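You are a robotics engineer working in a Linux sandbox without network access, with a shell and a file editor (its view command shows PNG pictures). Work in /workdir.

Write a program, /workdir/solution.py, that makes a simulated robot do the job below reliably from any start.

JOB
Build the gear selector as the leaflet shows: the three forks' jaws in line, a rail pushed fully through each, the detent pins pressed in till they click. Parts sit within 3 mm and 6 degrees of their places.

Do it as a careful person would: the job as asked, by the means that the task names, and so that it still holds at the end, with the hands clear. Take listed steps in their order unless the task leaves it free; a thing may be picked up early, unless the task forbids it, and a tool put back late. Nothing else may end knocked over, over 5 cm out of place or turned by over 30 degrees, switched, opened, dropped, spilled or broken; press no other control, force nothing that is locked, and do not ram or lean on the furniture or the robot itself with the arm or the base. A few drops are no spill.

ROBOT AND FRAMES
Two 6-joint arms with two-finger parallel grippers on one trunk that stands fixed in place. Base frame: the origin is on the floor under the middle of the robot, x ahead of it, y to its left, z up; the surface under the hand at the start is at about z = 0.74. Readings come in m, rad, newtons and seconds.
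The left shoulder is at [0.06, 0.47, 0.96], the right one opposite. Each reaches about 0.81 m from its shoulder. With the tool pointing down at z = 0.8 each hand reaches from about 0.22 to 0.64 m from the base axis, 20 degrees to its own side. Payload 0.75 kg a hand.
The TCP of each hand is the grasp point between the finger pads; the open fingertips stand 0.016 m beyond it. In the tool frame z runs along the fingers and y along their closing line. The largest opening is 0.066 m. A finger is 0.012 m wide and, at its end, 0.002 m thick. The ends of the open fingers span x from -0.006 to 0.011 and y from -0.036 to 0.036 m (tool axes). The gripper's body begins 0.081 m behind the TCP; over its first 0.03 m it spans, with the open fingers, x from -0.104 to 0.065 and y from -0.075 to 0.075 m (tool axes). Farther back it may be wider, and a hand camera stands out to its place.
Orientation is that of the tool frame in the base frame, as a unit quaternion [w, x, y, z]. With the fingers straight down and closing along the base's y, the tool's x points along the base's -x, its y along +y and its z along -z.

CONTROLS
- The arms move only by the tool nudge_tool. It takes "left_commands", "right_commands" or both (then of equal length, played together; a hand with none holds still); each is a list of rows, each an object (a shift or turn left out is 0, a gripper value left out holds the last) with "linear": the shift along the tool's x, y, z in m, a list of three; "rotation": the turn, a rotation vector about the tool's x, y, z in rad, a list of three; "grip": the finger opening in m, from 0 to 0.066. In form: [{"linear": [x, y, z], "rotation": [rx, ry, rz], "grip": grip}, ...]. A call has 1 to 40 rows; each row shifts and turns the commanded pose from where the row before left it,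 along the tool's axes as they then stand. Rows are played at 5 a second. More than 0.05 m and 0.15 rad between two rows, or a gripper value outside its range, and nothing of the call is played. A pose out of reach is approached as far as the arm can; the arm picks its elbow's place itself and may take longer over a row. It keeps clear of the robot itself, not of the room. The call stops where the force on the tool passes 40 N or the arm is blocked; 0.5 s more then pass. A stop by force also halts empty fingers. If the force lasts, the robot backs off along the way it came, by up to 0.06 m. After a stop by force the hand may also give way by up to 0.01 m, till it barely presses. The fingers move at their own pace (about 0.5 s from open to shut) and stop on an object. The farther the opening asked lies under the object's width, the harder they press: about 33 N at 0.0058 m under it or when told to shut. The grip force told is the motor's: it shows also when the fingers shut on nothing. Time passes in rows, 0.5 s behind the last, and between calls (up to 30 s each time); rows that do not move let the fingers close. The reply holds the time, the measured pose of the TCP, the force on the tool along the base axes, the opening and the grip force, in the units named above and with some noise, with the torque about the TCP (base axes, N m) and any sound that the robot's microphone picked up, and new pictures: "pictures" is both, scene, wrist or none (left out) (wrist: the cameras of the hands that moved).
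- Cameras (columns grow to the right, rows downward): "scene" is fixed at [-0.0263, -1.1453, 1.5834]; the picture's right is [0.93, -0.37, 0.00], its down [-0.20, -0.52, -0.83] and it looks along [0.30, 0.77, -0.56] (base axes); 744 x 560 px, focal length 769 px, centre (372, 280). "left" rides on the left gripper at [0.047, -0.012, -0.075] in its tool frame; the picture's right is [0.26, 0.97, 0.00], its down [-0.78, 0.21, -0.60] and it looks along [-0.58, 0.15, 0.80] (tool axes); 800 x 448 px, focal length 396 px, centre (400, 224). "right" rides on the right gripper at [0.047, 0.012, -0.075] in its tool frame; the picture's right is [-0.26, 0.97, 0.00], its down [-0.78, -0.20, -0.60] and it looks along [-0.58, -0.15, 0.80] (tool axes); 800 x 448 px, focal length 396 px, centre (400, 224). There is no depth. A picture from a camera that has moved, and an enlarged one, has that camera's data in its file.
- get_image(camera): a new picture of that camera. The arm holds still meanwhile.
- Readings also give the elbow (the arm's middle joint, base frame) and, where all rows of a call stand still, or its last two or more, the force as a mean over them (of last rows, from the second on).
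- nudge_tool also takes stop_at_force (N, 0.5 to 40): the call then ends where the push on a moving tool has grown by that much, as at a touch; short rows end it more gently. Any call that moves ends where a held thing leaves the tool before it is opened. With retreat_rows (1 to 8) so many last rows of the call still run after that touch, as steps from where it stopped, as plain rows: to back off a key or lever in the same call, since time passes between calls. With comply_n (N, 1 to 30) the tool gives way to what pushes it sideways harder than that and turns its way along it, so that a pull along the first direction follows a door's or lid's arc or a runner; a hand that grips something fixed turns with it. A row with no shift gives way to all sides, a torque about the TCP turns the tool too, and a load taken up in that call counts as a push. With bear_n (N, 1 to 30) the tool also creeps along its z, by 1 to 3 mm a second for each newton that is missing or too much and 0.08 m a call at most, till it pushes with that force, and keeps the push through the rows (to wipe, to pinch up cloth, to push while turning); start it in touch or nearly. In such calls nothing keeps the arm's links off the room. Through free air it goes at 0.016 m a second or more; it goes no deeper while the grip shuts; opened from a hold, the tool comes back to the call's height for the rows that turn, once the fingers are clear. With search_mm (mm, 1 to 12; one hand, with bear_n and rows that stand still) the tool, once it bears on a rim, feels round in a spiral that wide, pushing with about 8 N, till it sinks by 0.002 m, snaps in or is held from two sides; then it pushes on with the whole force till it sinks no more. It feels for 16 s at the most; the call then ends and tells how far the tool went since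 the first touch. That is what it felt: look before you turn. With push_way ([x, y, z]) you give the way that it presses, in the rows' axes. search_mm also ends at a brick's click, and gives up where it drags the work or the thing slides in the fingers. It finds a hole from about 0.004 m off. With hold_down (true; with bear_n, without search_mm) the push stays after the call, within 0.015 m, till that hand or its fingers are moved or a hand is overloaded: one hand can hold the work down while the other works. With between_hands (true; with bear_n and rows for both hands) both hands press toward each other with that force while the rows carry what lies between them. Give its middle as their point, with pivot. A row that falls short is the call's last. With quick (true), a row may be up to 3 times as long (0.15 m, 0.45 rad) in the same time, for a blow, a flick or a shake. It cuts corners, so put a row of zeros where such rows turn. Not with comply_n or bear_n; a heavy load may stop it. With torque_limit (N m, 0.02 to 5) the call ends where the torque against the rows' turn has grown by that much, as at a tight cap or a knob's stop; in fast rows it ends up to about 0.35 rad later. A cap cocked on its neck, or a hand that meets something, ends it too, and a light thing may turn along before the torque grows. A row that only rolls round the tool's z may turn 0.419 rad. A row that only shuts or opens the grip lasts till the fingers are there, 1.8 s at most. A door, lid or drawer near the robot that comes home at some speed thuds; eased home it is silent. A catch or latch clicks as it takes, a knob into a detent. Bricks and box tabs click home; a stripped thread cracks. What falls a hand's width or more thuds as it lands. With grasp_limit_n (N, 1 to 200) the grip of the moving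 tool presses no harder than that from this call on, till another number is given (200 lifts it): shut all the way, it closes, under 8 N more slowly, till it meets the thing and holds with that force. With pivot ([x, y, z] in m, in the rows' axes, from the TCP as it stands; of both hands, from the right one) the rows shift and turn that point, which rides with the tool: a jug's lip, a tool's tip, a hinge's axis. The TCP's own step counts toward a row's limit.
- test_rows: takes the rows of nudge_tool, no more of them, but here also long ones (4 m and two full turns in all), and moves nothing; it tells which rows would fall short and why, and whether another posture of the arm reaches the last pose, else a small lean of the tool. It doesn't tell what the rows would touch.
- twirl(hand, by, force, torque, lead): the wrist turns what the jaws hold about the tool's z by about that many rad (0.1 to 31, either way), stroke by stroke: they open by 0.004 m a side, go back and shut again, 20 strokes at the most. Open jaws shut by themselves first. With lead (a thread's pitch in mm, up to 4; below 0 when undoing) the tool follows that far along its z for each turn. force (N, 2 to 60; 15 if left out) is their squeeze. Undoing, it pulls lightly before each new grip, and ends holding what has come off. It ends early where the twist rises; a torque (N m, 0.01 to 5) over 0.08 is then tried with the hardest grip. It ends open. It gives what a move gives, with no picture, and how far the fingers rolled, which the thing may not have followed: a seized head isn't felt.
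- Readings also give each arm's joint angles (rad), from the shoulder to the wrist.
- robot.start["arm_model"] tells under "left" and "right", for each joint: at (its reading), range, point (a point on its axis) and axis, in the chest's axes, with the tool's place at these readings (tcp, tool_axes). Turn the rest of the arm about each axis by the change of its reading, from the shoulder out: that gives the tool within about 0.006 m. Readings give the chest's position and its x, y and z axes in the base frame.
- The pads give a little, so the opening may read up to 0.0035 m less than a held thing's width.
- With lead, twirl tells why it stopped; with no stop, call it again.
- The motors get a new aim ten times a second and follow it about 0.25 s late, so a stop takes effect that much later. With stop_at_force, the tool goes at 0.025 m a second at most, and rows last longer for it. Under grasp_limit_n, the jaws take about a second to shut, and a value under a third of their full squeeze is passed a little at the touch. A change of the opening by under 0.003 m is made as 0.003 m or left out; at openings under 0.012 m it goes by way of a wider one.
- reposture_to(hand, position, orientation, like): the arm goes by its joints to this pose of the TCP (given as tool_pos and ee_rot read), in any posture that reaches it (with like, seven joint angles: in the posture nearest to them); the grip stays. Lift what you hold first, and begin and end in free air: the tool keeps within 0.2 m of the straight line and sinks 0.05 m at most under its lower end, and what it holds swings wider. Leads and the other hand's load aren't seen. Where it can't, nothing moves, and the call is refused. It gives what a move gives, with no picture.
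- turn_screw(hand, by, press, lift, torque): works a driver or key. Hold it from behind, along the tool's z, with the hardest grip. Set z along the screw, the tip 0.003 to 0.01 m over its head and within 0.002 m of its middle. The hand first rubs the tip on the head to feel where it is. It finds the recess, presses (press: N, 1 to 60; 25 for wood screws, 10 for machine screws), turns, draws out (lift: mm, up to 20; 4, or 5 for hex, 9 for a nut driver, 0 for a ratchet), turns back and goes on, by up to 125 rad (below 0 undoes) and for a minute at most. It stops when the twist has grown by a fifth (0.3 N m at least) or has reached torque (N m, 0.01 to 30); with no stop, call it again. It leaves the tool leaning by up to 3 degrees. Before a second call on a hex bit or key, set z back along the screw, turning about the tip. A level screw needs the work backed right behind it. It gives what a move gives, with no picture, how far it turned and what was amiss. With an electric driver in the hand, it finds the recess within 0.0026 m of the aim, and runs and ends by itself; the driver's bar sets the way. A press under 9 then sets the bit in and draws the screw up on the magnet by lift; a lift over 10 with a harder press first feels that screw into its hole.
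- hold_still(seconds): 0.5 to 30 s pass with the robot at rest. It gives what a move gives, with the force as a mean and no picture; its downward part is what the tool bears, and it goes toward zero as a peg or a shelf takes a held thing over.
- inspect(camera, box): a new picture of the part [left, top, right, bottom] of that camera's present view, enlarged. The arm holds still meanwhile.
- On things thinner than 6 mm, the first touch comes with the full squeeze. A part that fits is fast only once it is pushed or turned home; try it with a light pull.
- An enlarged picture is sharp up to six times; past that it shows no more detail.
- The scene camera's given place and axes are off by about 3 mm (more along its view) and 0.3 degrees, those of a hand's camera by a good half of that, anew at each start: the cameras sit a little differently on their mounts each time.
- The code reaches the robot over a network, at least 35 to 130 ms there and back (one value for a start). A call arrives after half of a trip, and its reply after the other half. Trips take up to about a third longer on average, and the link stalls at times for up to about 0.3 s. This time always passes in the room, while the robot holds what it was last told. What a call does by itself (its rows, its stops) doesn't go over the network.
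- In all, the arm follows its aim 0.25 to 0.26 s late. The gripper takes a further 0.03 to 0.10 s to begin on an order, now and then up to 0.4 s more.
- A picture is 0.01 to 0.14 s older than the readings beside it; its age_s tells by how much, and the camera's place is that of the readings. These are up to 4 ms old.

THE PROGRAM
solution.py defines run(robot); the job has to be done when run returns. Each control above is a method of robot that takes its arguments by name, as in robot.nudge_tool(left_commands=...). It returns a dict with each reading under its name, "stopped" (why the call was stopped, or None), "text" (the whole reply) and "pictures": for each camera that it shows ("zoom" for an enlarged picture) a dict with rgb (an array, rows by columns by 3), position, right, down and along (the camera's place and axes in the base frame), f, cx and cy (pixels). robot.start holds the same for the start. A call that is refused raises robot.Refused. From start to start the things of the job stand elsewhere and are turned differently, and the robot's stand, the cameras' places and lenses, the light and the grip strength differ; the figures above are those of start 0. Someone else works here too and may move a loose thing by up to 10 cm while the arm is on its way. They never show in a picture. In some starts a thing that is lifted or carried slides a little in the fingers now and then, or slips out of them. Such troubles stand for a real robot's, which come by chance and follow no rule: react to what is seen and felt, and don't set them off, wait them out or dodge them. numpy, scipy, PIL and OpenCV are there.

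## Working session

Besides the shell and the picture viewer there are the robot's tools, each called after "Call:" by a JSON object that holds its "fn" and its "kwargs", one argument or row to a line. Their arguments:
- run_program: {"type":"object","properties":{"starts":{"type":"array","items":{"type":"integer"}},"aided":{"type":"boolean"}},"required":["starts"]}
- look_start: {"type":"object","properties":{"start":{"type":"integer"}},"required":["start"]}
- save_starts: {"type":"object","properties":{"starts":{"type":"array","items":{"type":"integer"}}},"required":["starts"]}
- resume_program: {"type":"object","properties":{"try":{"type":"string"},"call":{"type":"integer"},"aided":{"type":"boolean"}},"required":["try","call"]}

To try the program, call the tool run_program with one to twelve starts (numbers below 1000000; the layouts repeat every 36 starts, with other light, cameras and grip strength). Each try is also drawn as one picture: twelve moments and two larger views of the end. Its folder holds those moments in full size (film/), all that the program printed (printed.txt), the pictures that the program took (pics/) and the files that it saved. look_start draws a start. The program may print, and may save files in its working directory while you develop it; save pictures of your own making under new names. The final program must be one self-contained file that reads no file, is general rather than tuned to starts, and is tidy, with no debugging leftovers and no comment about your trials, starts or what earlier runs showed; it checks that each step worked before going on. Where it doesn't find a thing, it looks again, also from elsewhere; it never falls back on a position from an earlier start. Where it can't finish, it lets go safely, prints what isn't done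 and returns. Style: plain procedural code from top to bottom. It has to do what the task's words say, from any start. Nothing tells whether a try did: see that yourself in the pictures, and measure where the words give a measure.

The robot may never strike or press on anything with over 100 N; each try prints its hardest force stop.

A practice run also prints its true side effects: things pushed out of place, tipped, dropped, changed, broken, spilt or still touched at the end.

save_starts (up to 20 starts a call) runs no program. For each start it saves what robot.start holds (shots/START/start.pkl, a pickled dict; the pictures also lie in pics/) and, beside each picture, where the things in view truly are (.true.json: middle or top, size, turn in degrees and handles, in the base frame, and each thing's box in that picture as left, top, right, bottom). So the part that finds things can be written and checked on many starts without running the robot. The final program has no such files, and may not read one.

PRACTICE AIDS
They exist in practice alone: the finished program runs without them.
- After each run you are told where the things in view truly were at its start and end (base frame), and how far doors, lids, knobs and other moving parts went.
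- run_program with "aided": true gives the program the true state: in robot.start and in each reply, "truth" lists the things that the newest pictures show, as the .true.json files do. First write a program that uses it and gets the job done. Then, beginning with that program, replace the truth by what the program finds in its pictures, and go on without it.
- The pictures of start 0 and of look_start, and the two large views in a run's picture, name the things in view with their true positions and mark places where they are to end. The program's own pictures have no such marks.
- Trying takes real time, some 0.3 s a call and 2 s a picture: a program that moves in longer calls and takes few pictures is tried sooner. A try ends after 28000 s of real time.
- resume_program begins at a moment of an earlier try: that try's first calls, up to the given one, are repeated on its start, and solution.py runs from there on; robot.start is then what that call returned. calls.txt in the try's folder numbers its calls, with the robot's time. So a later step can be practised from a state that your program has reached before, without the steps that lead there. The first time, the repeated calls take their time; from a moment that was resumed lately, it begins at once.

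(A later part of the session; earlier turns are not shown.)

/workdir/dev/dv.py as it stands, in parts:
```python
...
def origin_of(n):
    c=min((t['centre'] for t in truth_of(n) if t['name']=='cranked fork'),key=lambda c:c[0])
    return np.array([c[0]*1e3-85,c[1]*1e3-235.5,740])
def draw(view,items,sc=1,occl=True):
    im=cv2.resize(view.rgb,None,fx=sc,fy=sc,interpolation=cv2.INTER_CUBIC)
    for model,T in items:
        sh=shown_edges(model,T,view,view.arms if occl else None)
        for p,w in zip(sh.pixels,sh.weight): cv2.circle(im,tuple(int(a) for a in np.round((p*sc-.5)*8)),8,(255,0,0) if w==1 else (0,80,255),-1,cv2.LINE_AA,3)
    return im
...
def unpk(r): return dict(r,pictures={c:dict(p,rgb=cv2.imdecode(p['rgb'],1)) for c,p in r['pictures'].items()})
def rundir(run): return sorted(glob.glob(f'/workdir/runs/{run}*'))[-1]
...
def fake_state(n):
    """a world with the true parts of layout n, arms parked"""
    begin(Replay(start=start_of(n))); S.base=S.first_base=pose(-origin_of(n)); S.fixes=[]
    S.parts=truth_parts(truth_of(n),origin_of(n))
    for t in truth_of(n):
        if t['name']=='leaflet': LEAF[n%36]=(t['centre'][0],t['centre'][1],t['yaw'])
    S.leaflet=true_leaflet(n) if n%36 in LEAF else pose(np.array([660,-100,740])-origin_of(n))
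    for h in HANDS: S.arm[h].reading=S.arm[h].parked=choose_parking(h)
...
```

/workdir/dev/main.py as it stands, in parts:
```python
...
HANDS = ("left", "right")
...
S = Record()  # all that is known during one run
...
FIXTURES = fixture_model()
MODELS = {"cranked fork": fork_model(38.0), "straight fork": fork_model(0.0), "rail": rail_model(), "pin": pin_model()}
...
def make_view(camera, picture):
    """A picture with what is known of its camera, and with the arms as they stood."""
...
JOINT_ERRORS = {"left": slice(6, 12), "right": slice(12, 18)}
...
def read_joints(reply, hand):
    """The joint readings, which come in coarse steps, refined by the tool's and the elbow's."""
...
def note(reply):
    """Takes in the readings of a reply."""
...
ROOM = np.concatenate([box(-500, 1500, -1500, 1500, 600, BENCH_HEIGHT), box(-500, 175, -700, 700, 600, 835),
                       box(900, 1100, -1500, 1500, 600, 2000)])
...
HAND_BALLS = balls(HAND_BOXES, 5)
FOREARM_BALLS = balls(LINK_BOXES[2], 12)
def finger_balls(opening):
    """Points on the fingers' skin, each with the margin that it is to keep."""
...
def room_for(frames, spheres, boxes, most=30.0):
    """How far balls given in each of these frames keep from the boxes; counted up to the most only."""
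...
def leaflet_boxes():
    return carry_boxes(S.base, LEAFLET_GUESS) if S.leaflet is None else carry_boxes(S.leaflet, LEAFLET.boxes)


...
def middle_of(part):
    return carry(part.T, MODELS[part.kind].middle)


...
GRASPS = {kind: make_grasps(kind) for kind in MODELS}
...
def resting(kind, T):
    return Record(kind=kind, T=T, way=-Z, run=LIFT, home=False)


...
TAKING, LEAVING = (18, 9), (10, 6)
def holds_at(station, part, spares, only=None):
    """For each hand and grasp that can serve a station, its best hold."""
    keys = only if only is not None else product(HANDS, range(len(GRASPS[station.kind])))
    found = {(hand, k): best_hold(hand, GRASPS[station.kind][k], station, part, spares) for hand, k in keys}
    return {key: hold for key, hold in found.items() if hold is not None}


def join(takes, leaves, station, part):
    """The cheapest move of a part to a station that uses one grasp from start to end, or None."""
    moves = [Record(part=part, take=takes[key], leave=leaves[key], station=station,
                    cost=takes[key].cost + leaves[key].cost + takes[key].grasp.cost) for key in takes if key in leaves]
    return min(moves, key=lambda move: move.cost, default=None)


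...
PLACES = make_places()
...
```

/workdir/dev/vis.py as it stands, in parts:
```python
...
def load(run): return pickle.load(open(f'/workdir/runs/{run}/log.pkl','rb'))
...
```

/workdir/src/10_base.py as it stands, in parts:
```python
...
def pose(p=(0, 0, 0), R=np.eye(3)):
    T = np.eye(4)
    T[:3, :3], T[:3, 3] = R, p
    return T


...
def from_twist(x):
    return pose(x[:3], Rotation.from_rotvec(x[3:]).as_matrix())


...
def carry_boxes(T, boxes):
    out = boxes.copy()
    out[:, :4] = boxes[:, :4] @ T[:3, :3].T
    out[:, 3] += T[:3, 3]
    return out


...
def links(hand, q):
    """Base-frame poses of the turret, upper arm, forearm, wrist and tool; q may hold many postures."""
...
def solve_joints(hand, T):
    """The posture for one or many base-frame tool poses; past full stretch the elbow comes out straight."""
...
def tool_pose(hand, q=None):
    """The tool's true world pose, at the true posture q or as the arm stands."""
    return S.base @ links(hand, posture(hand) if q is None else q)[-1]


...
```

View /workdir/tmp/a.png

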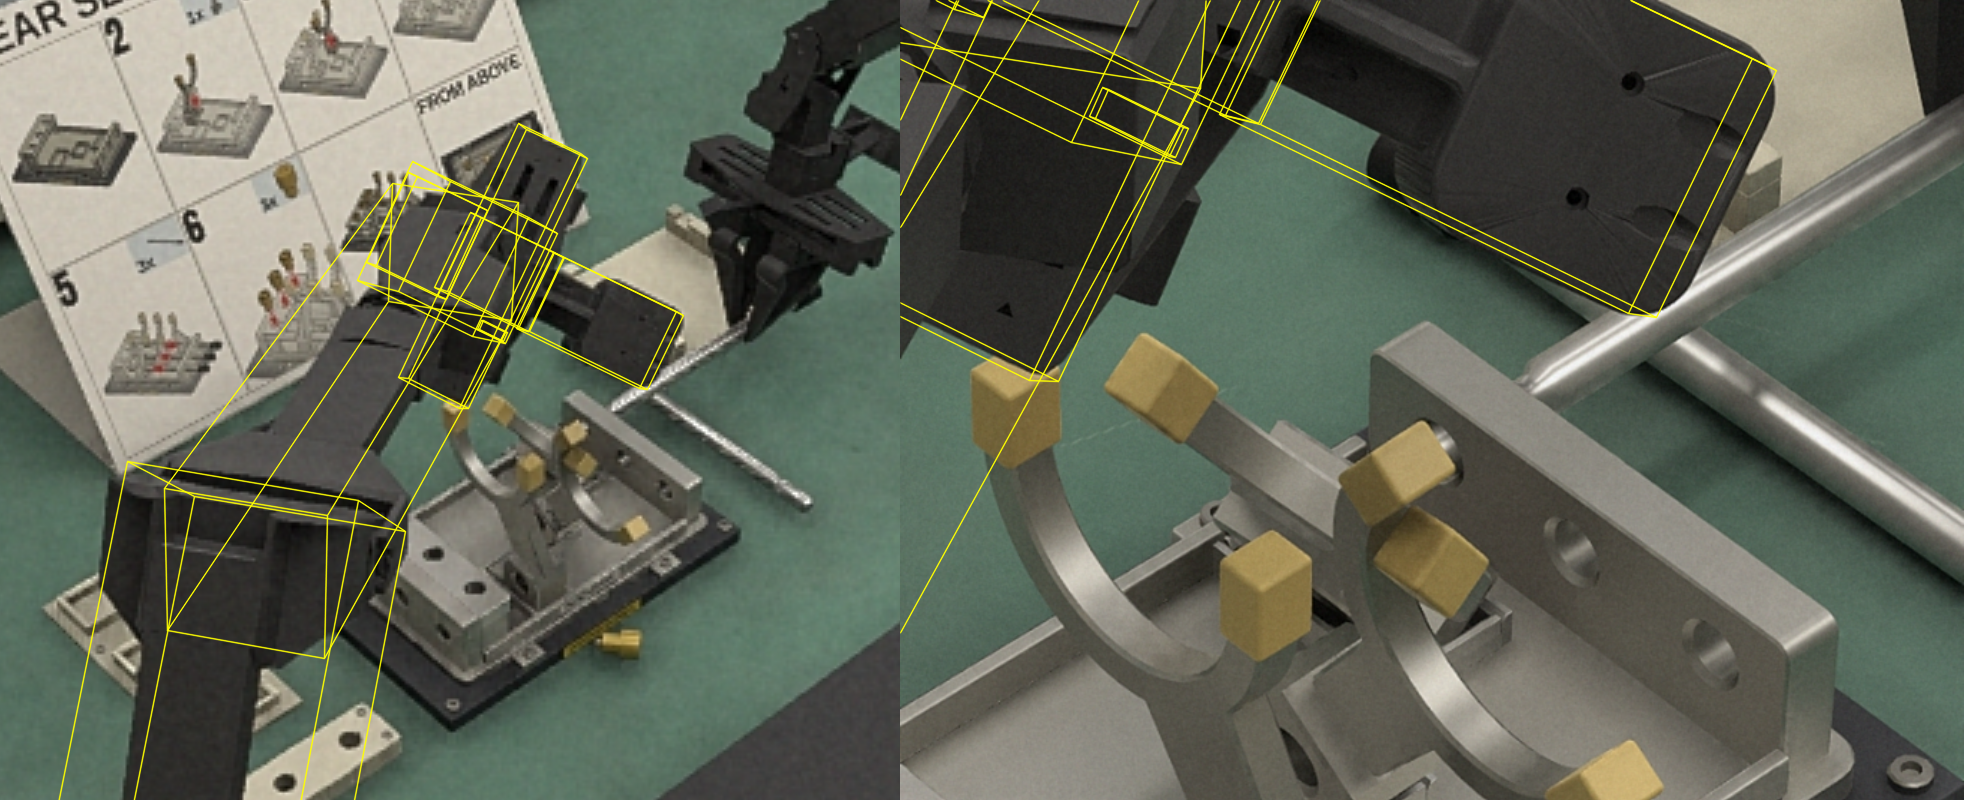

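```bash
cd /workdir; export OMP_NUM_THREADS=1 OPENBLAS_NUM_THREADS=1; cat dev/mock.py; cat > dev/t41.py <<'E'
from dv import *
ims=[]
for n in range(36):
    fake_state(n); sc=0.62; im=np.full((260,600,3),255,np.uint8)
    def px(p): 
        return (int(300-sc*(p[1]+ (0))),int(130-sc*(p[0]-0)))
    def db(boxes,col):
        for b in boxes:
            C=np.array([b[3]+(np.array(s)*b[4])@b[:3] for s in product((-1,1),repeat=3)])
            cv2.fillConvexPoly(im,cv2.convexHull(np.array([px(c) for c in C])),col)
    db(leaflet_boxes(),(230,230,200)); db(carry_boxes(S.base,ROOM[1:2]),(200,200,200)); db(FIXTURES.boxes,(170,170,170))
    for p in S.parts:
        bx=carry_boxes(p.T,MODELS[p.kind].boxes)
        db(bx,{'pin':(0,150,255),'rail':(255,80,0)}.get(p.kind,(0,140,0)))
        if p.kind in('pin','rail'): db(bx[:1],(0,0,200) if p.kind=='pin' else (0,0,0))
    o=origin_of(n); cv2.putText(im,'%d (%d,%d)'%(n,o[0],o[1]),(3,16),0,.55,(0,0,0),1); cv2.rectangle(im,(0,0),(599,259),(0,0,0))
    ims.append(im)
for k in range(2): cv2.imwrite('tmp/lay%d.png'%k,np.vstack([np.hstack(ims[18*k+3*j:18*k+3*j+3]) for j in range(6)]))
E
python dev/t41.py
```

```text
"""kinematic stand-in for the robot: checks logic, plans, routes and viewpoints without physics or pictures"""
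from dv import *
import copy,traceback
class Mock:
    class Refused(Exception): pass
    def __init__(s,n):
        s.n=n; s.start=start_of(n); s.calls=[]; s.W=pose(-origin_of(n)); s.parts=truth_parts(truth_of(n),origin_of(n))
        s.q={h:read_joints(s.start,h) for h in HANDS}; s.cmd={h:links(h,s.q[h])[-1] for h in HANDS}; s.open={h:66. for h in HANDS}; s.held={}; s.pics=0; s.t=0
    def reply(s,text=''):
        s.calls.append(0); r=dict(stopped=None,text=text,pictures={},t=s.t)
        for h in HANDS:
            f=links(h,s.q[h]); r[h+'_joint angles']=np.insert(s.q[h]*JOINT_SIGN[h],2,0); r[h+'_tool_pos']=f[-1][:3,3]/1e3; r[h+'_elbow']=f[2][:3,3]/1e3
            r[h+'_ee_rot']=np.roll(Rotation.from_matrix(f[-1][:3,:3]).as_quat(),1); r[h+'_opening']=s.open[h]/1e3; r[h+'_ft_force']=[0,0,0]; r[h+'_torque']=[0,0,0]
        return r
    def tool(s,h): return s.W@links(h,s.q[h])[-1]
    def move(s,h):
        s.q[h]=solve_joints(h,s.cmd[h])
        if h in s.held: p,g=s.held[h]; p.T=s.tool(h)@inv(g)
    def reposture_to(s,hand,position,orientation,like):
        s.cmd[hand]=pose(np.array(position)*1e3,Rotation.from_quat(np.roll(orientation,-1)).as_matrix()); s.move(hand); s.t+=2; return s.reply()
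    def hold_still(s,seconds): s.t+=seconds; return s.reply()
    def nudge_tool(s,**k):
        text=''
        for h in HANDS:
            for row in k.get(h+'_commands',[]):
                assert norm(row.get('linear',0))<=.05 and norm(row.get('rotation',0))<=.15,row
                s.cmd[h]=s.cmd[h]@from_twist(np.r_[np.array(row.get('linear',[0,0,0]))*1e3,row.get('rotation',[0,0,0])]); s.move(h); s.t+=.2
                if 'grip' in row: s.grip(h,row['grip']*1e3)
            if 'bear_n' in k and h+'_commands' in k:
                for p in s.parts:
                    for pl in PLACES[6:]:
                        if shortfall(p,pl) is not None and norm(carry(s.tool(h),16*Z)-pl.T[:3,3])<9: p.T=pl.T; text='click'
        s.t+=.5; return s.reply(text)
    def grip(s,h,o):
        assert 0<=o<=66
        if o<1 and h not in s.held:
            g,p=min(((norm((inv(p.T@g.T)@s.tool(h)-np.eye(4))*[30,30,30,1]),g,p) for p in s.parts for g in GRASPS[p.kind]),key=lambda e:e[0])[1:]
            pad=carry(s.tool(h),np.array([3,0,9.]))
            p=min(s.parts,key=lambda p: box_distance(pad,carry_boxes(p.T,MODELS[p.kind].boxes)))
            if box_distance(pad,carry_boxes(p.T,MODELS[p.kind].boxes))<3:
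                s.held[h]=(p,inv(p.T)@s.tool(h)); s.open[h]=WIDTH[0]-.5; return
        if h in s.held and o>1:
            p,_=s.held.pop(h); pl=min((pl for pl in PLACES if pl.kind==p.kind),key=lambda pl:norm(pl.T[:3,3]-p.T[:3,3])); gap=(pl.T[:3,3]-p.T[:3,3])
            if norm(gap)<5 and gap@pl.way<0: p.T=pose(gap)@p.T
            elif p.T[2,3]<18: p.T=shift(z=max(0,-carry(p.T,MODELS[p.kind].edges[:,0])[:,2].min()))@p.T
        if h not in s.held: s.open[h]=o
    def pic(s,c):
        s.pics+=1; p=dict(s.start['pictures'][c])
        if c in HANDS:
            T=links(c,s.q[c])[-1]@S.mount[c]; p.update(position=T[:3,3]/1e3,right=T[:3,0],down=T[:3,1],along=T[:3,2])
        return p
    def get_image(s,camera): s.calls.append(0); return dict(pictures={camera:s.pic(camera)})
    def inspect(s,camera,box):
        s.calls.append(0); p=s.pic(camera); k=p['rgb'].shape[1]/(box[2]-box[0]); assert box[0]>=0 and box[1]>=0 and box[2]<=p['rgb'].shape[1] and box[3]<=p['rgb'].shape[0]
        p.update(f=p['f']*k,cx=(p['cx']-box[0])*k,cy=(p['cy']-box[1])*k); return dict(pictures=dict(zoom=p))
WIDTH=[0]
def install():
    M.lag=lambda *a: np.zeros(6)
    def loc(v,keep=False): v.quality,v.count=1,100; return v
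    M.localise=loc; M.balance_white=lambda v:None; M.calibrate=lambda:None
    def fh(p): S.base=S.first_base=S.robot.W; S.fixes=[]; return M.make_view('scene',p)
    M.find_housing=fh
    def fl(v):
        for t in truth_of(S.robot.n):
            if t['name']=='leaflet': LEAF[S.robot.n%36]=(t['centre'][0],t['centre'][1],t['yaw'])
        return true_leaflet(S.robot.n) if S.robot.n%36 in LEAF else pose(np.array([660,-100,740])-origin_of(S.robot.n))
    M.find_leaflet=fl
    def det(views):
        for p in S.robot.parts:
            if not any(q.kind==p.kind and norm(middle_of(p)-middle_of(q))<5 for q in S.parts) and missing(p.kind): S.parts.append(copy.copy(p))
    M.detect_parts=det
    def fp(kind,T,views,belief,but=None,reaches=None):
        m=MODELS[kind]; p=min((p for p in S.robot.parts if p.kind==kind),key=lambda p:norm(middle_of(p)-carry(T,m.middle)))
        U=along_z(p.T[:3,3],p.T[:3,2],T[:3,1]) if m.round else min(like_poses(kind,p.T),key=lambda U:offset(U,T)[1])
        ok=offset(U,T)[0]<8; info=np.zeros((6,6)); sought=[]
        for v in views:
            sh=shown_edges(m,U,v,np.concatenate([all_screens(but),v.arms])); sought.append(sh.weight.sum())
            if len(sh.points)>=8:
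                into=inv(v.T)@U; ins=carry(into,sh.points); flat=ins[:,:2]/ins[:,2:]
                sl=v.f/ins[:,2:]*np.c_[sh.normals,-(sh.normals*flat).sum(1)]@into[:3,:3]; J=np.c_[sl,np.cross(sh.points,sl),np.c_[sh.normals,sh.outward]*sh.scale[:,None]]
                w=sh.weight*.5; w*=min(1,40/max(w.sum(),1))/(.25+(.25*sh.scale)**2); A=J.T@(J*w[:,None])
                info+=A[:6,:6]-A[:6,6:]@np.linalg.solve(A[6:,6:]+np.diag(np.array([.35,.35,.15])**-2),A[6:,:6])
        sought=np.array(sought); q=.5 if ok else .1
        return Record(T=U if ok else T,information=info,found=q*sought,sought=sought,count=sought.sum(),quality=q*(sought.sum()>0))
    M.fit_part=fp
    th=M.take_hold
    def t(part,hold): WIDTH[0]=hold.grasp.width; return th(part,hold)
    M.take_hold=t
    verbose()
if __name__=='__main__':
    install()
    for n in map(int,sys.argv[1:]):
        LOGF[0]=open(f'/workdir/tmp/mock{n}.txt','w'); r=Mock(n); t0=time.process_time(); out=[]
        M.print=lambda *a: out.append(' '.join(map(str,a)))
        try: M.run(r)
        except Exception: out.append(traceback.format_exc(limit=-3))
        moves=[l for l in open(f'/workdir/tmp/mock{n}.txt') if l.startswith('MOVE')]
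        print(n,'cpu %d calls %d pics %d t %d moves %d'%(time.process_time()-t0,len(r.calls),r.pics,r.t,len(moves)),' | '.join(dict.fromkeys(out)),flush=True)
```

View /workdir/tmp/lay0.png

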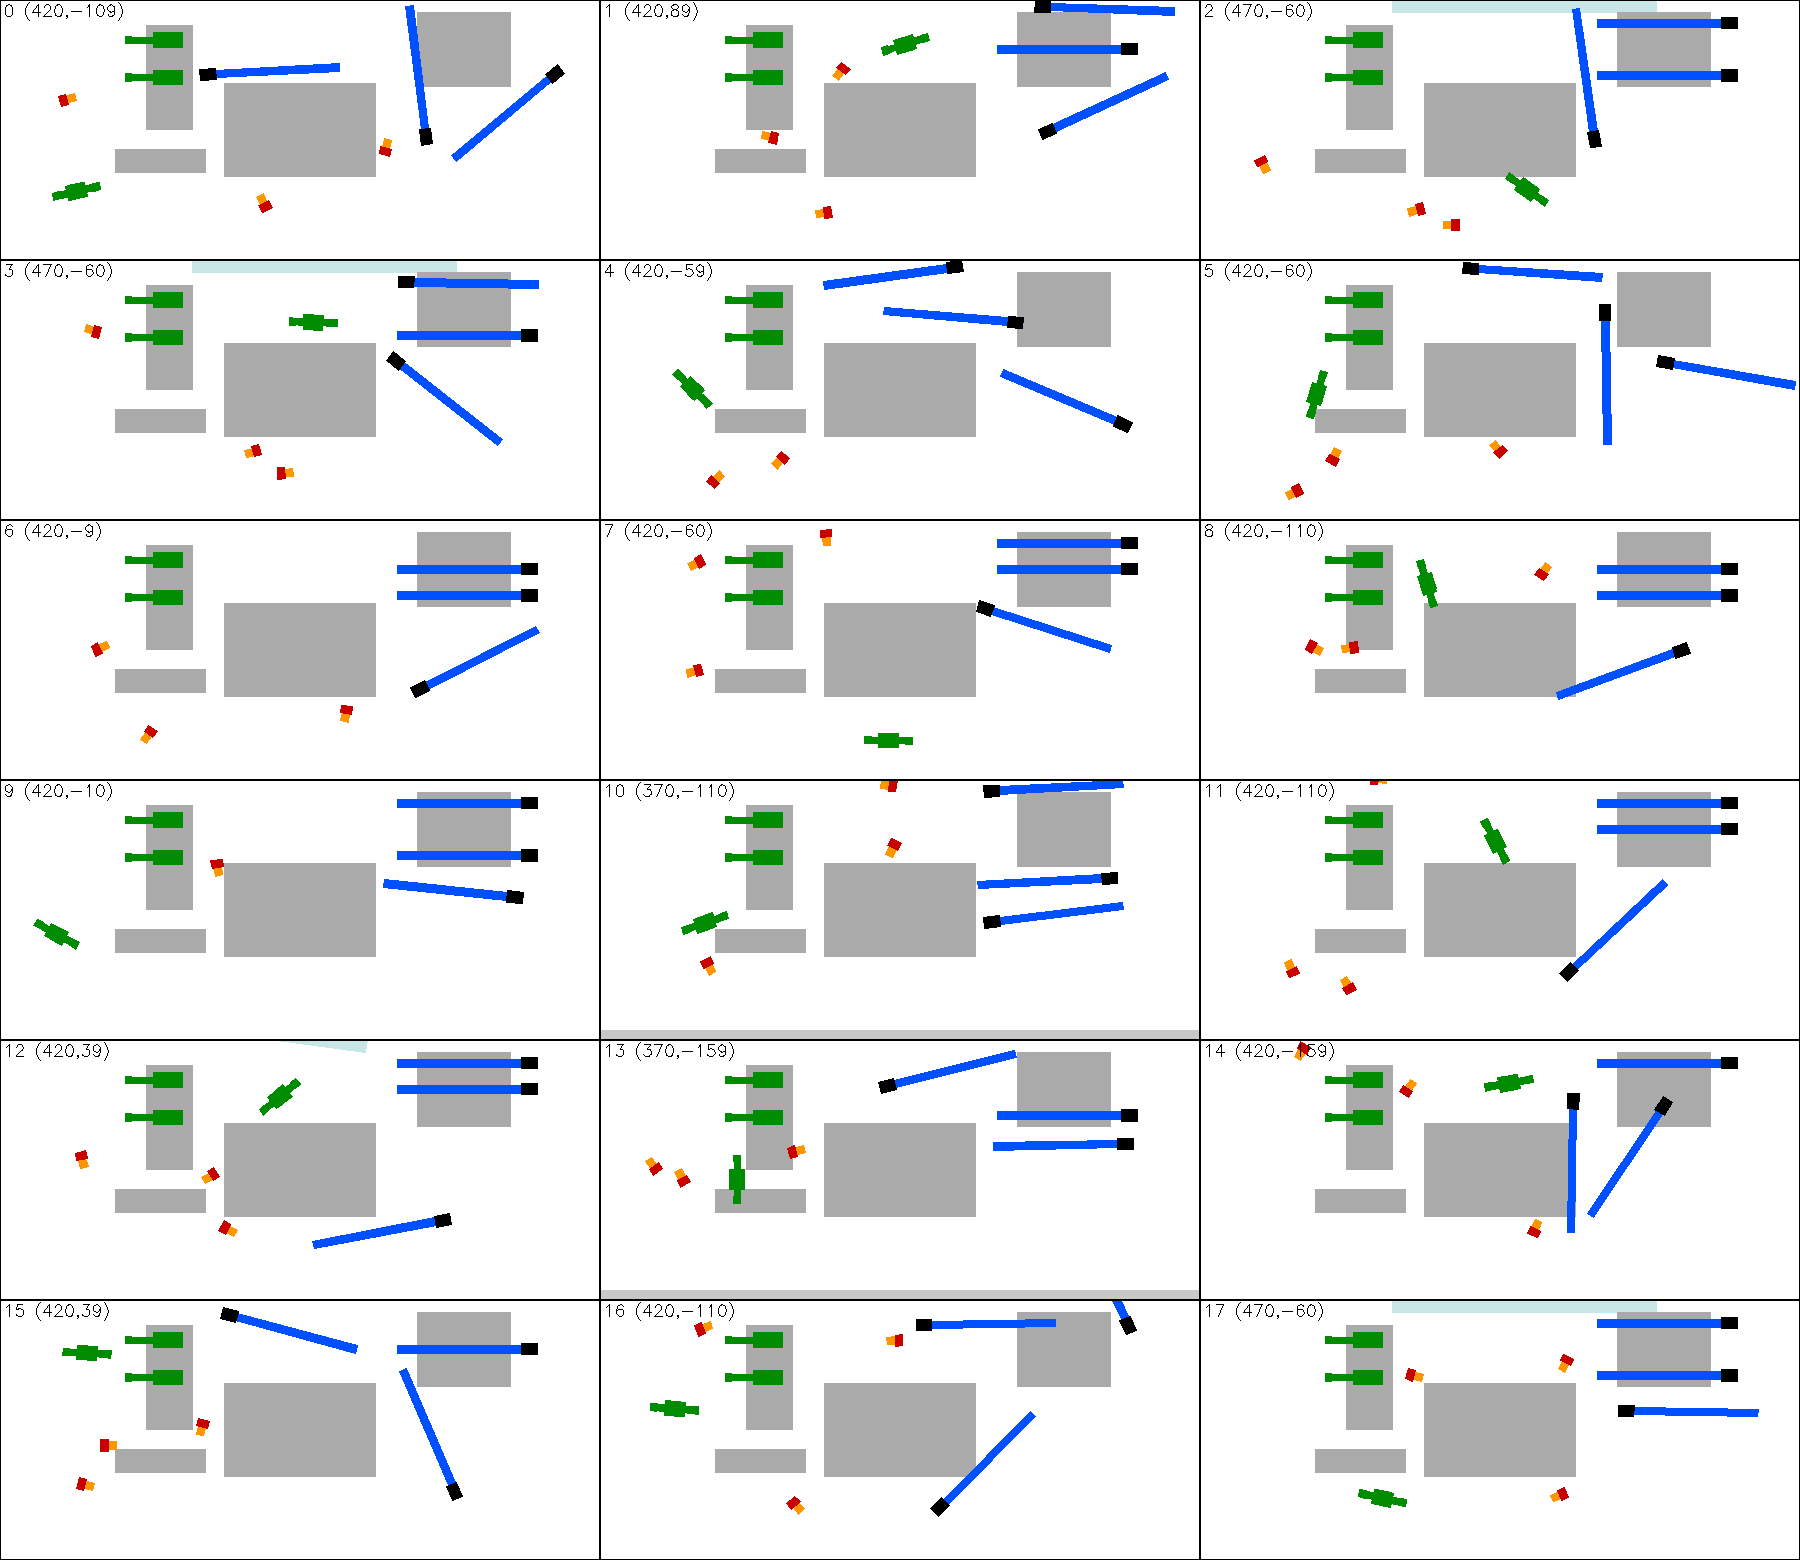

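View /workdir/tmp/lay1.png

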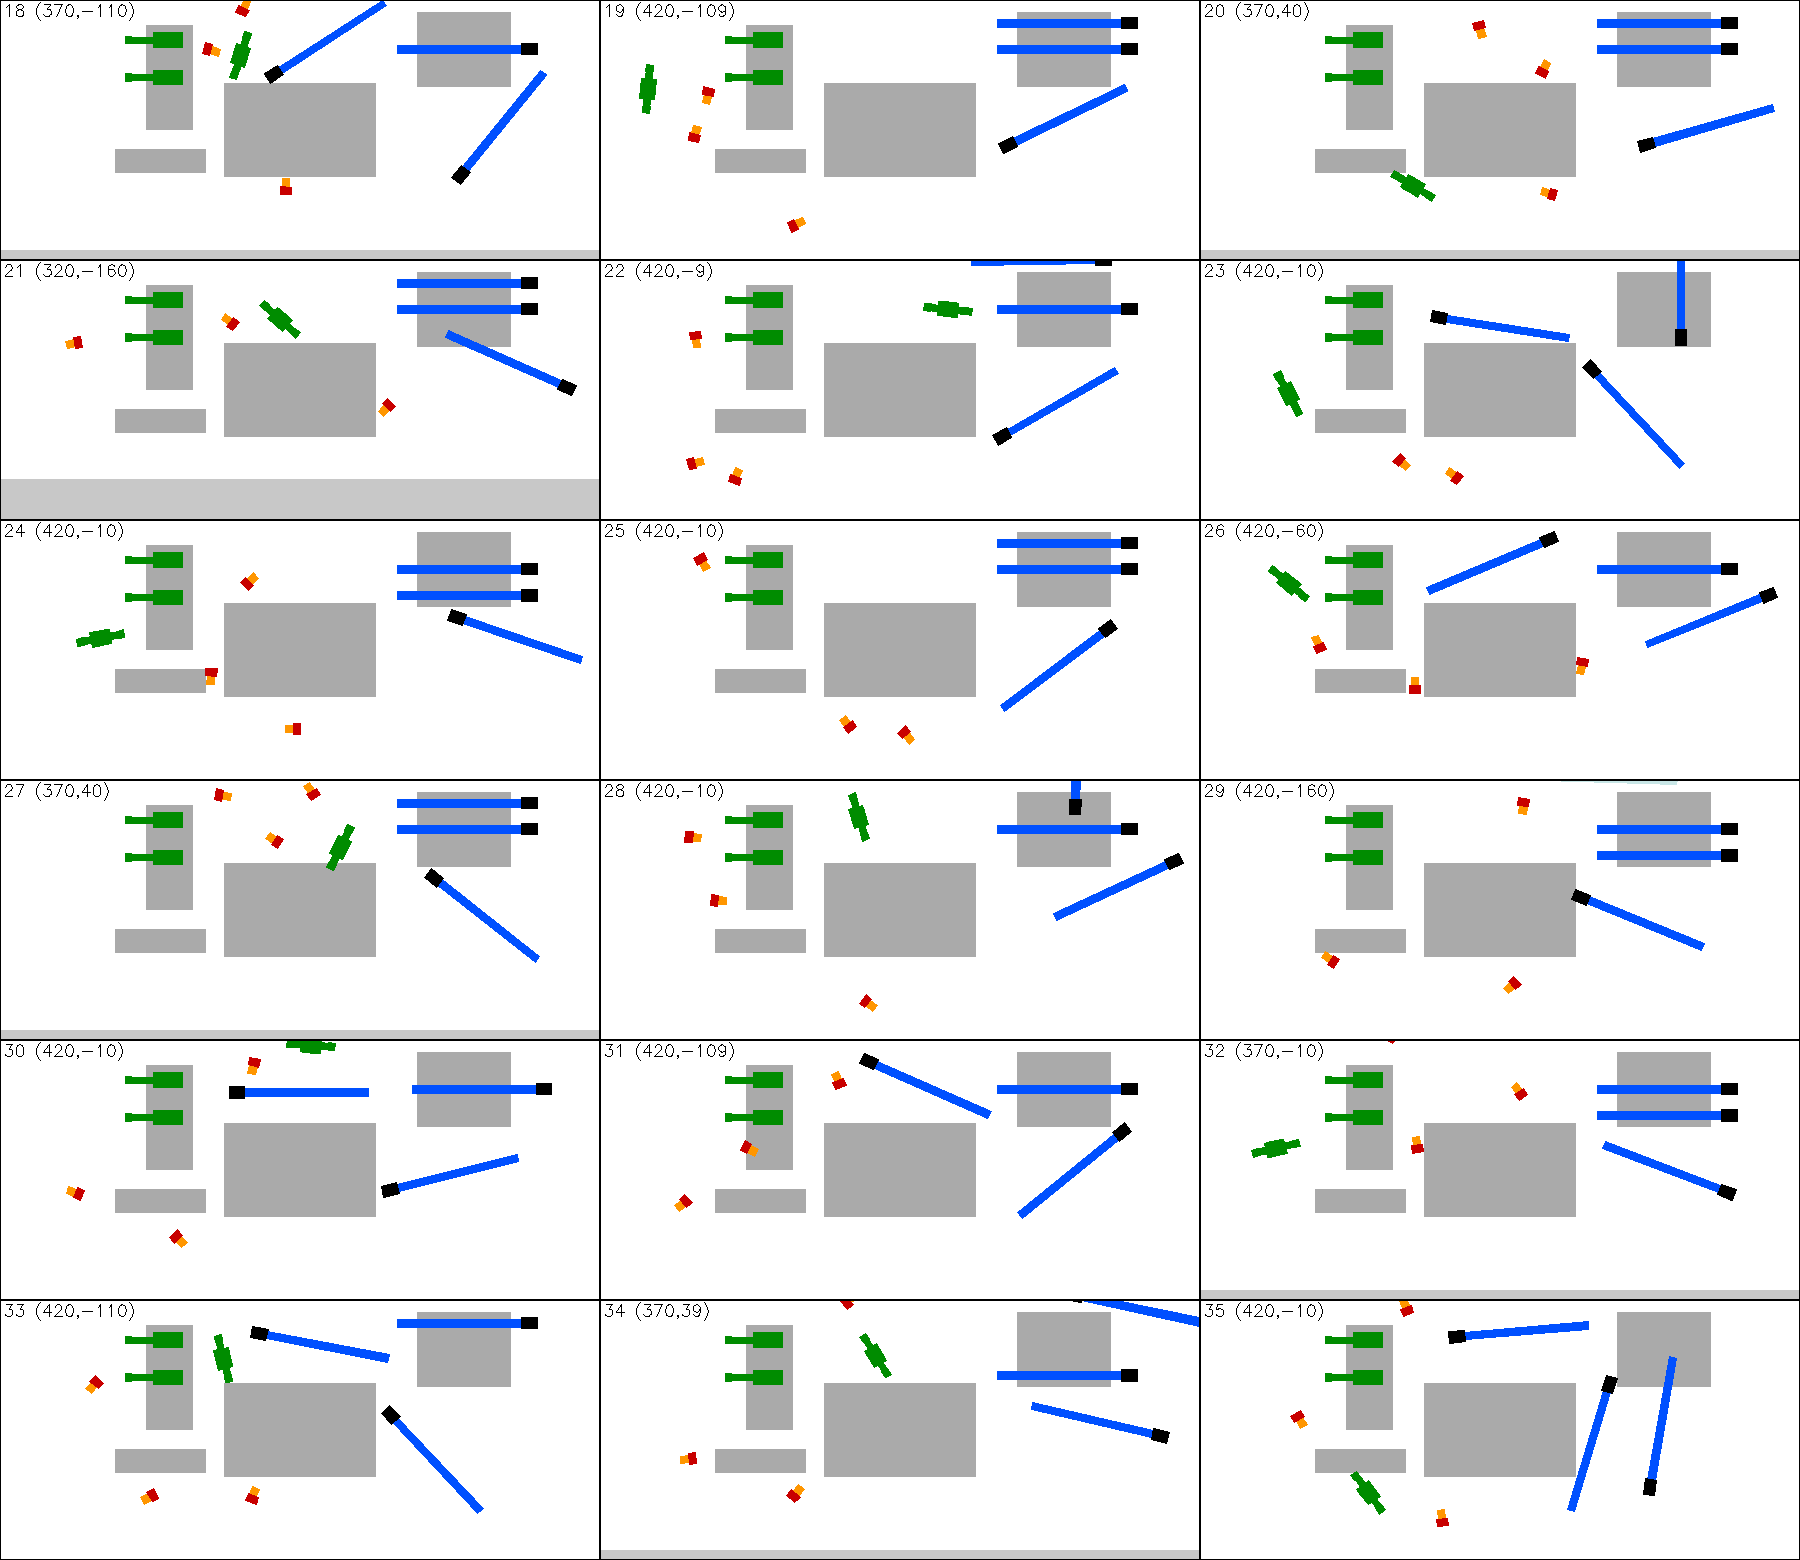

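```bash
cd /workdir; export OMP_NUM_THREADS=1 OPENBLAS_NUM_THREADS=1; cat > dev/t42.py <<'E'
from dv import *
def home(kinds):
    for pl in PLACES:
        if pl.kind in kinds:
            p=next(p for p in S.parts if p.kind==pl.kind and not p.done); p.T=pl.T; p.done=True
def gname(key):
    g=GRASPS['pin'][key[1]]; return '%s%d%s'%(key[0][0],round(np.degrees(np.arcsin(g.T[2,2]))),'+' if g.T[1,1]>0 else '-')
for n in map(int,sys.argv[1:]):
    fake_state(n); home(('cranked fork','straight fork','rail')); t0=time.process_time()
    pins=[p for p in S.parts if p.kind=='pin']
    takes=[holds_at(resting('pin',p.T),p,TAKING) for p in pins]
    leaves=[holds_at(pl,None,LEAVING) for pl in PLACES[6:]]
    print(n,origin_of(n)[:2].round(),'cpu %d'%(time.process_time()-t0))
    for l in leaves: print('   leave',' '.join('%s:%.0f'%(gname(k),h.cost) for k,h in l.items()))
    for p,t in zip(pins,takes): print('   take',middle_of(p).round(),' '.join('%s:%.0f'%(gname(k),h.cost) for k,h in t.items()))
E
python dev/t42.py 0 3 7 21 | cut -c1-260
```

```text
0 [ 420. -110.] cpu 5
   leave l15-:6 l25+:5 l25-:6 l35+:5 l35-:6 l45+:4 l45-:5 l60+:3 l60-:4 l75+:5 r25+:6 r35+:6 r35-:7 r45+:5 r45-:5 r60+:4 r60-:4 r75+:4 r75-:4 r90+:3 r90-:3
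   leave l15-:6 l25+:5 l25-:6 l35+:5 l35-:6 l45+:4 l45-:4 l60+:3 l60-:4 l75+:3 l75-:3 r15-:12 r25+:6 r25-:7 r35+:5 r35-:6 r45+:4 r45-:5 r60+:3 r60-:4 r75+:3 r75-:3 r90+:2 r90-:2
   leave l15-:6 l25+:5 l25-:6 l35+:5 l35-:6 l45+:4 l45-:4 l60+:3 l60-:4 l75+:3 l75-:3 r25+:10 r25-:6 r35+:5 r35-:6 r45+:4 r45-:4 r60+:3 r60-:4 r75+:2 r75-:2 r90+:2 r90-:2
   take [-120.   58.    9.] l-15-:3 l0+:1 l0-:1 l15+:2 r-15-:2 r0+:0 r0-:0 r15+:0 r25+:1 r35+:1
   take [ 49. 377.   9.] l-30+:1 l-30-:1 l-15+:0 l-15-:0 l0+:0 l0-:0 l15+:0 l15-:0 l25+:1 l25-:1 l35+:1 l35-:1 l45+:1 l45-:1
   take [ -31. -139.    9.] 
3 [470. -60.] cpu 3
   leave l15-:6 l25+:5 l25-:6 l35+:5 l35-:6 l45+:4 l45-:5 l60+:3 l60-:4 l75+:4 l75-:4
   leave l15-:6 l25+:5 l25-:6 l35+:5 l35-:6 l45+:4 l45-:4 l60+:3 l60-:4 l75+:3 l75-:3 r45+:6 r45-:6 r75-:4
   leave l15-:6 l25+:5 l25-:6 l35+:5 l35-:6 l45+:4 l45-:4 l60+:3 l60-:4 l75+:2 l75-:2 r15-:6 r25+:5 r25-:6 r35+:5 r35-:6 r45+:4 r45-:5 r60+:4 r60-:4 r75+:5 r75-:5
   take [-99.  74.   9.] l-45+:4 l-45-:4 l-30+:7 l-30-:6
   take [-134.   26.    9.] l0+:1 l0-:1 l15+:1 l15-:1 l25+:1 l25-:1 l35+:2 l35-:5 l45+:8 r-45+:1 r-45-:1 r-30+:1 r-30-:1 r-15+:0 r-15-:0 r0+:0 r0-:0 r15+:1 r15-:1
   take [ 95. 332.   9.] l-45+:2 l-45-:2 l-30+:1 l-30-:1 l-15+:1 l-15-:1 l0+:1 l0-:1 l15+:1 l15-:1 l25+:1 l25-:1 l35+:2 l35-:2
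7 [420. -60.] cpu 4
   leave l15-:6 l25+:5 l25-:6 l35+:5 l35-:6 l45+:4 l45-:4 l60+:3 l60-:4 l75+:3 l75-:3 r60+:11 r60-:6 r75+:5 r75-:5
   leave l15-:6 l25+:5 l25-:6 l35+:5 l35-:6 l45+:4 l45-:4 l60+:3 l60-:3 l75+:2 l75-:2 l90+:3 l90-:3 r25+:6 r25-:7 r35+:6 r35-:6 r45+:6 r45-:5 r60+:5 r60-:5 r75+:5 r75-:3
   leave l15-:6 l25+:5 l25-:6 l35+:5 l35-:6 l45+:4 l45-:4 l60+:3 l60-:3 l75+:2 l75-:2 l90+:2 l90-:2 r25-:6 r35+:7 r35-:6 r45+:4 r45-:4 r60+:3 r60-:4 r75+:3 r75-:3 r90+:3 r90-:3
   take [184. 119.   9.] 
   take [-34. 329.   9.] l-45+:1 l-45-:1 l-30+:1 l-30-:1 l-15+:1 l-15-:1 l0+:0 l0-:0 l15+:1 l15-:2 l25+:2 l25-:4 l35+:7
   take [141. 326.   9.] l-45+:1 l-45-:1 l-30+:0 l-30-:0 l-15+:0 l-15-:0 l0+:1 l0-:1
21 [ 320. -160.] cpu 5
   leave l15-:6 l25+:5 l25-:6 l35+:5 l35-:6 l45+:4 l45-:5 l60+:3 l60-:4 l75+:3 l75-:3 r25-:7 r35+:5 r35-:6 r45+:4 r45-:4 r60+:3 r60-:3 r75+:2 r75-:2 r90+:2 r90-:2
   leave l15-:6 l25+:5 l25-:6 l35+:5 l35-:6 l45+:4 l45-:4 l60+:3 l60-:4 l75+:3 l75-:3 r25-:7 r35-:6 r45+:4 r45-:4 r60+:3 r60-:3 r75+:2 r75-:2 r90+:2 r90-:2
   leave l15-:6 l25+:5 l25-:6 l35+:5 l35-:6 l45+:4 l45-:4 l60+:3 l60-:4 l75+:3 l75-:3 r35-:7 r45+:5 r45-:4 r60+:3 r60-:3 r75+:2 r75-:2 r90+:2 r90-:2
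   take [109. 111.   9.] r0+:2 r15+:6 r35+:4
   take [ 76. 362.   9.] l-45+:1 l-45-:1 l-30+:1 l-30-:1 l-15+:0 l-15-:0 l0+:0 l0-:0 l15+:0 l15-:0 l25+:1 l25-:1 l35+:1 l35-:1
   take [ -27. -141.    9.] r35+:1 r45-:7
```

```bash
cd /workdir; export OMP_NUM_THREADS=1 OPENBLAS_NUM_THREADS=1; cat > dev/t40.py <<'E'
from dv import *
S.__dict__.update(pickle.load(open(rundir('022_start5')+'/snap431.pkl','rb')))
d=pickle.load(open(rundir('022_start5')+'/rec.pkl','rb')); ims=[]
forks=[p for p in S.parts if 'fork' in p.kind]
for i in (405,410,415,447):
    note(d['calls'][i-1][2]); c=d['calls'][i][1]['camera']
    v=make_view(c,unpk(d['calls'][i][2])['pictures'][c])
    ims.append(cv2.resize(draw(v,[(MODELS[p.kind],p.T) for p in forks]+[(FIXTURES,np.eye(4))]),(800,448)))
cv2.imwrite('tmp/a.png',np.vstack([np.hstack(ims[:2]),np.hstack(ims[2:])])[...,::-1])
fb=np.concatenate([carry_boxes(p.T,MODELS[p.kind].boxes) for p in forks])
cmd={}
for i,(name,k,r) in enumerate(d['calls'][:431]):
    if not isinstance(r,dict): continue
    if name=='reposture_to':
        w,x,y,z=k['orientation']; cmd[k['hand']]=pose(np.array(k['position'])*1e3,Rotation.from_quat([x,y,z,w]).as_matrix())
    if name=='nudge_tool':
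        for h in HANDS:
            if h+'_commands' in k:
                for row in k[h+'_commands']:
                    cmd[h]=cmd[h]@from_twist(np.r_[np.array(row.get('linear',[0,0,0]))*1e3,row.get('rotation',[0,0,0])])
                    if i in (403,408) or (i==402 and row in k[h+'_commands'][-8:]):
                        q=solve_joints(h,cmd[h])+S.errors[JOINT_ERRORS[h]]; T=tool_pose(h,q)
                        print(i,q.round(2),T[:3,3].round(),[int(room_for(F[None],b,fb,99)[0]) for F,b in((T,HAND_BALLS),(T,finger_balls(66)),(S.base@links(h,q)[2],FOREARM_BALLS))])
    if i in (402,403,408): print('  actual',(read_joints(r,'left')+S.errors[6:12]).round(2),r['t'])
E
python dev/t40.py
```

```text
402 [-0.98  0.69  0.97  0.75  0.87 -0.32] [ 93.  48. 260.] [99, 99, 99]
402 [-1.02  0.73  0.94  0.77  0.86 -0.33] [ 80.  26. 249.] [99, 87, 99]
402 [-1.05  0.77  0.91  0.79  0.85 -0.34] [ 67.   4. 238.] [99, 73, 99]
402 [-1.09  0.81  0.87  0.81  0.85 -0.34] [ 52. -16. 227.] [89, 60, 99]
402 [-1.12  0.85  0.84  0.83  0.84 -0.35] [ 36. -36. 216.] [77, 48, 99]
402 [-1.16  0.89  0.81  0.85  0.83 -0.36] [ 19. -55. 204.] [67, 42, 99]
402 [-1.19  0.93  0.78  0.87  0.82 -0.36] [  2. -73. 193.] [60, 32, 99]
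402 [-1.23  0.97  0.75  0.88  0.81 -0.37] [-17. -90. 181.] [58, 33, 99]
  actual [-1.23  0.98  0.75  0.87  0.82 -0.36] 683.1
403 [-1.26  1.01  0.71  0.9   0.81 -0.38] [ -36. -106.  169.] [60, 45, 99]
403 [-1.3   1.05  0.68  0.92  0.8  -0.38] [ -56. -120.  157.] [64, 48, 99]
403 [-1.33  1.09  0.65  0.94  0.79 -0.39] [ -77. -134.  145.] [72, 51, 99]
403 [-1.35  1.12  0.63  0.95  0.79 -0.39] [ -92. -142.  137.] [80, 57, 99]
403 [-1.37  1.13  0.62  0.96  0.78 -0.4 ] [ -99. -146.  133.] [84, 61, 99]
403 [-1.37  1.13  0.62  0.96  0.78 -0.4 ] [ -99. -146.  133.] [84, 61, 99]
  actual [-1.36  1.14  0.63  0.95  0.79 -0.39] 684.9
408 [-1.36  1.13  0.62  0.94  0.78 -0.36] [ -94. -144.  131.] [79, 57, 99]
408 [-1.35  1.07  0.65  0.91  0.77 -0.3 ] [ -90. -143.  160.] [85, 74, 99]
408 [-1.33  1.05  0.67  0.88  0.76 -0.2 ] [ -84. -139.  162.] [81, 72, 99]
408 [-1.31  1.03  0.69  0.84  0.75 -0.11] [ -78. -135.  163.] [78, 71, 99]
408 [-1.3   1.01  0.71  0.8   0.73 -0.02] [ -72. -131.  165.] [76, 70, 99]
408 [-1.28  0.99  0.73  0.76  0.72  0.08] [ -66. -126.  167.] [73, 66, 99]
408 [-1.26  0.98  0.75  0.72  0.7   0.17] [ -60. -122.  170.] [70, 58, 99]
408 [-1.25  0.96  0.77  0.68  0.69  0.26] [ -55. -118.  172.] [67, 50, 99]
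408 [-1.23  0.94  0.79  0.64  0.68  0.36] [ -49. -113.  175.] [66, 42, 99]
408 [-1.21  0.92  0.81  0.6   0.66  0.45] [ -44. -109.  178.] [67, 36, 99]
408 [-1.2   0.9   0.83  0.56  0.65  0.55] [ -39. -104.  181.] [68, 29, 99]
408 [-1.18  0.88  0.85  0.52  0.64  0.64] [-34. -99. 185.] [71, 24, 99]
408 [-1.16  0.86  0.88  0.48  0.62  0.73] [-29. -94. 189.] [74, 23, 99]
408 [-1.15  0.84  0.9   0.44  0.61  0.83] [-24. -89. 193.] [71, 25, 99]
408 [-1.13  0.83  0.92  0.4   0.6   0.92] [-18. -84. 197.] [70, 27, 99]
408 [-1.11  0.81  0.94  0.36  0.58  1.02] [-13. -79. 201.] [69, 32, 99]
408 [-1.1   0.79  0.96  0.32  0.57  1.11] [ -9. -74. 205.] [69, 37, 99]
408 [-1.08  0.77  0.98  0.28  0.55  1.2 ] [ -4. -68. 210.] [70, 43, 99]
408 [-1.06  0.75  1.    0.24  0.54  1.3 ] [  1. -62. 215.] [72, 50, 99]
408 [-1.05  0.73  1.02  0.2   0.53  1.39] [  6. -57. 219.] [76, 55, 99]
408 [-1.03  0.71  1.04  0.16  0.51  1.48] [ 11. -51. 224.] [79, 57, 99]
408 [-1.01  0.69  1.06  0.12  0.5   1.58] [ 16. -45. 230.] [84, 61, 99]
408 [-1.    0.68  1.08  0.09  0.49  1.67] [ 21. -39. 235.] [90, 65, 99]
408 [-0.98  0.66  1.1   0.05  0.47  1.77] [ 26. -32. 240.] [96, 70, 99]
408 [-0.97  0.64  1.12  0.02  0.46  1.83] [ 29. -28. 244.] [99, 74, 99]
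408 [-0.96  0.64  1.12  0.01  0.46  1.86] [ 31. -26. 246.] [99, 76, 99]
408 [-0.96  0.64  1.12  0.01  0.46  1.86] [ 31. -26. 246.] [99, 76, 99]
  actual [-0.97  0.69  1.12  0.01  0.47  1.86] 692.7
```

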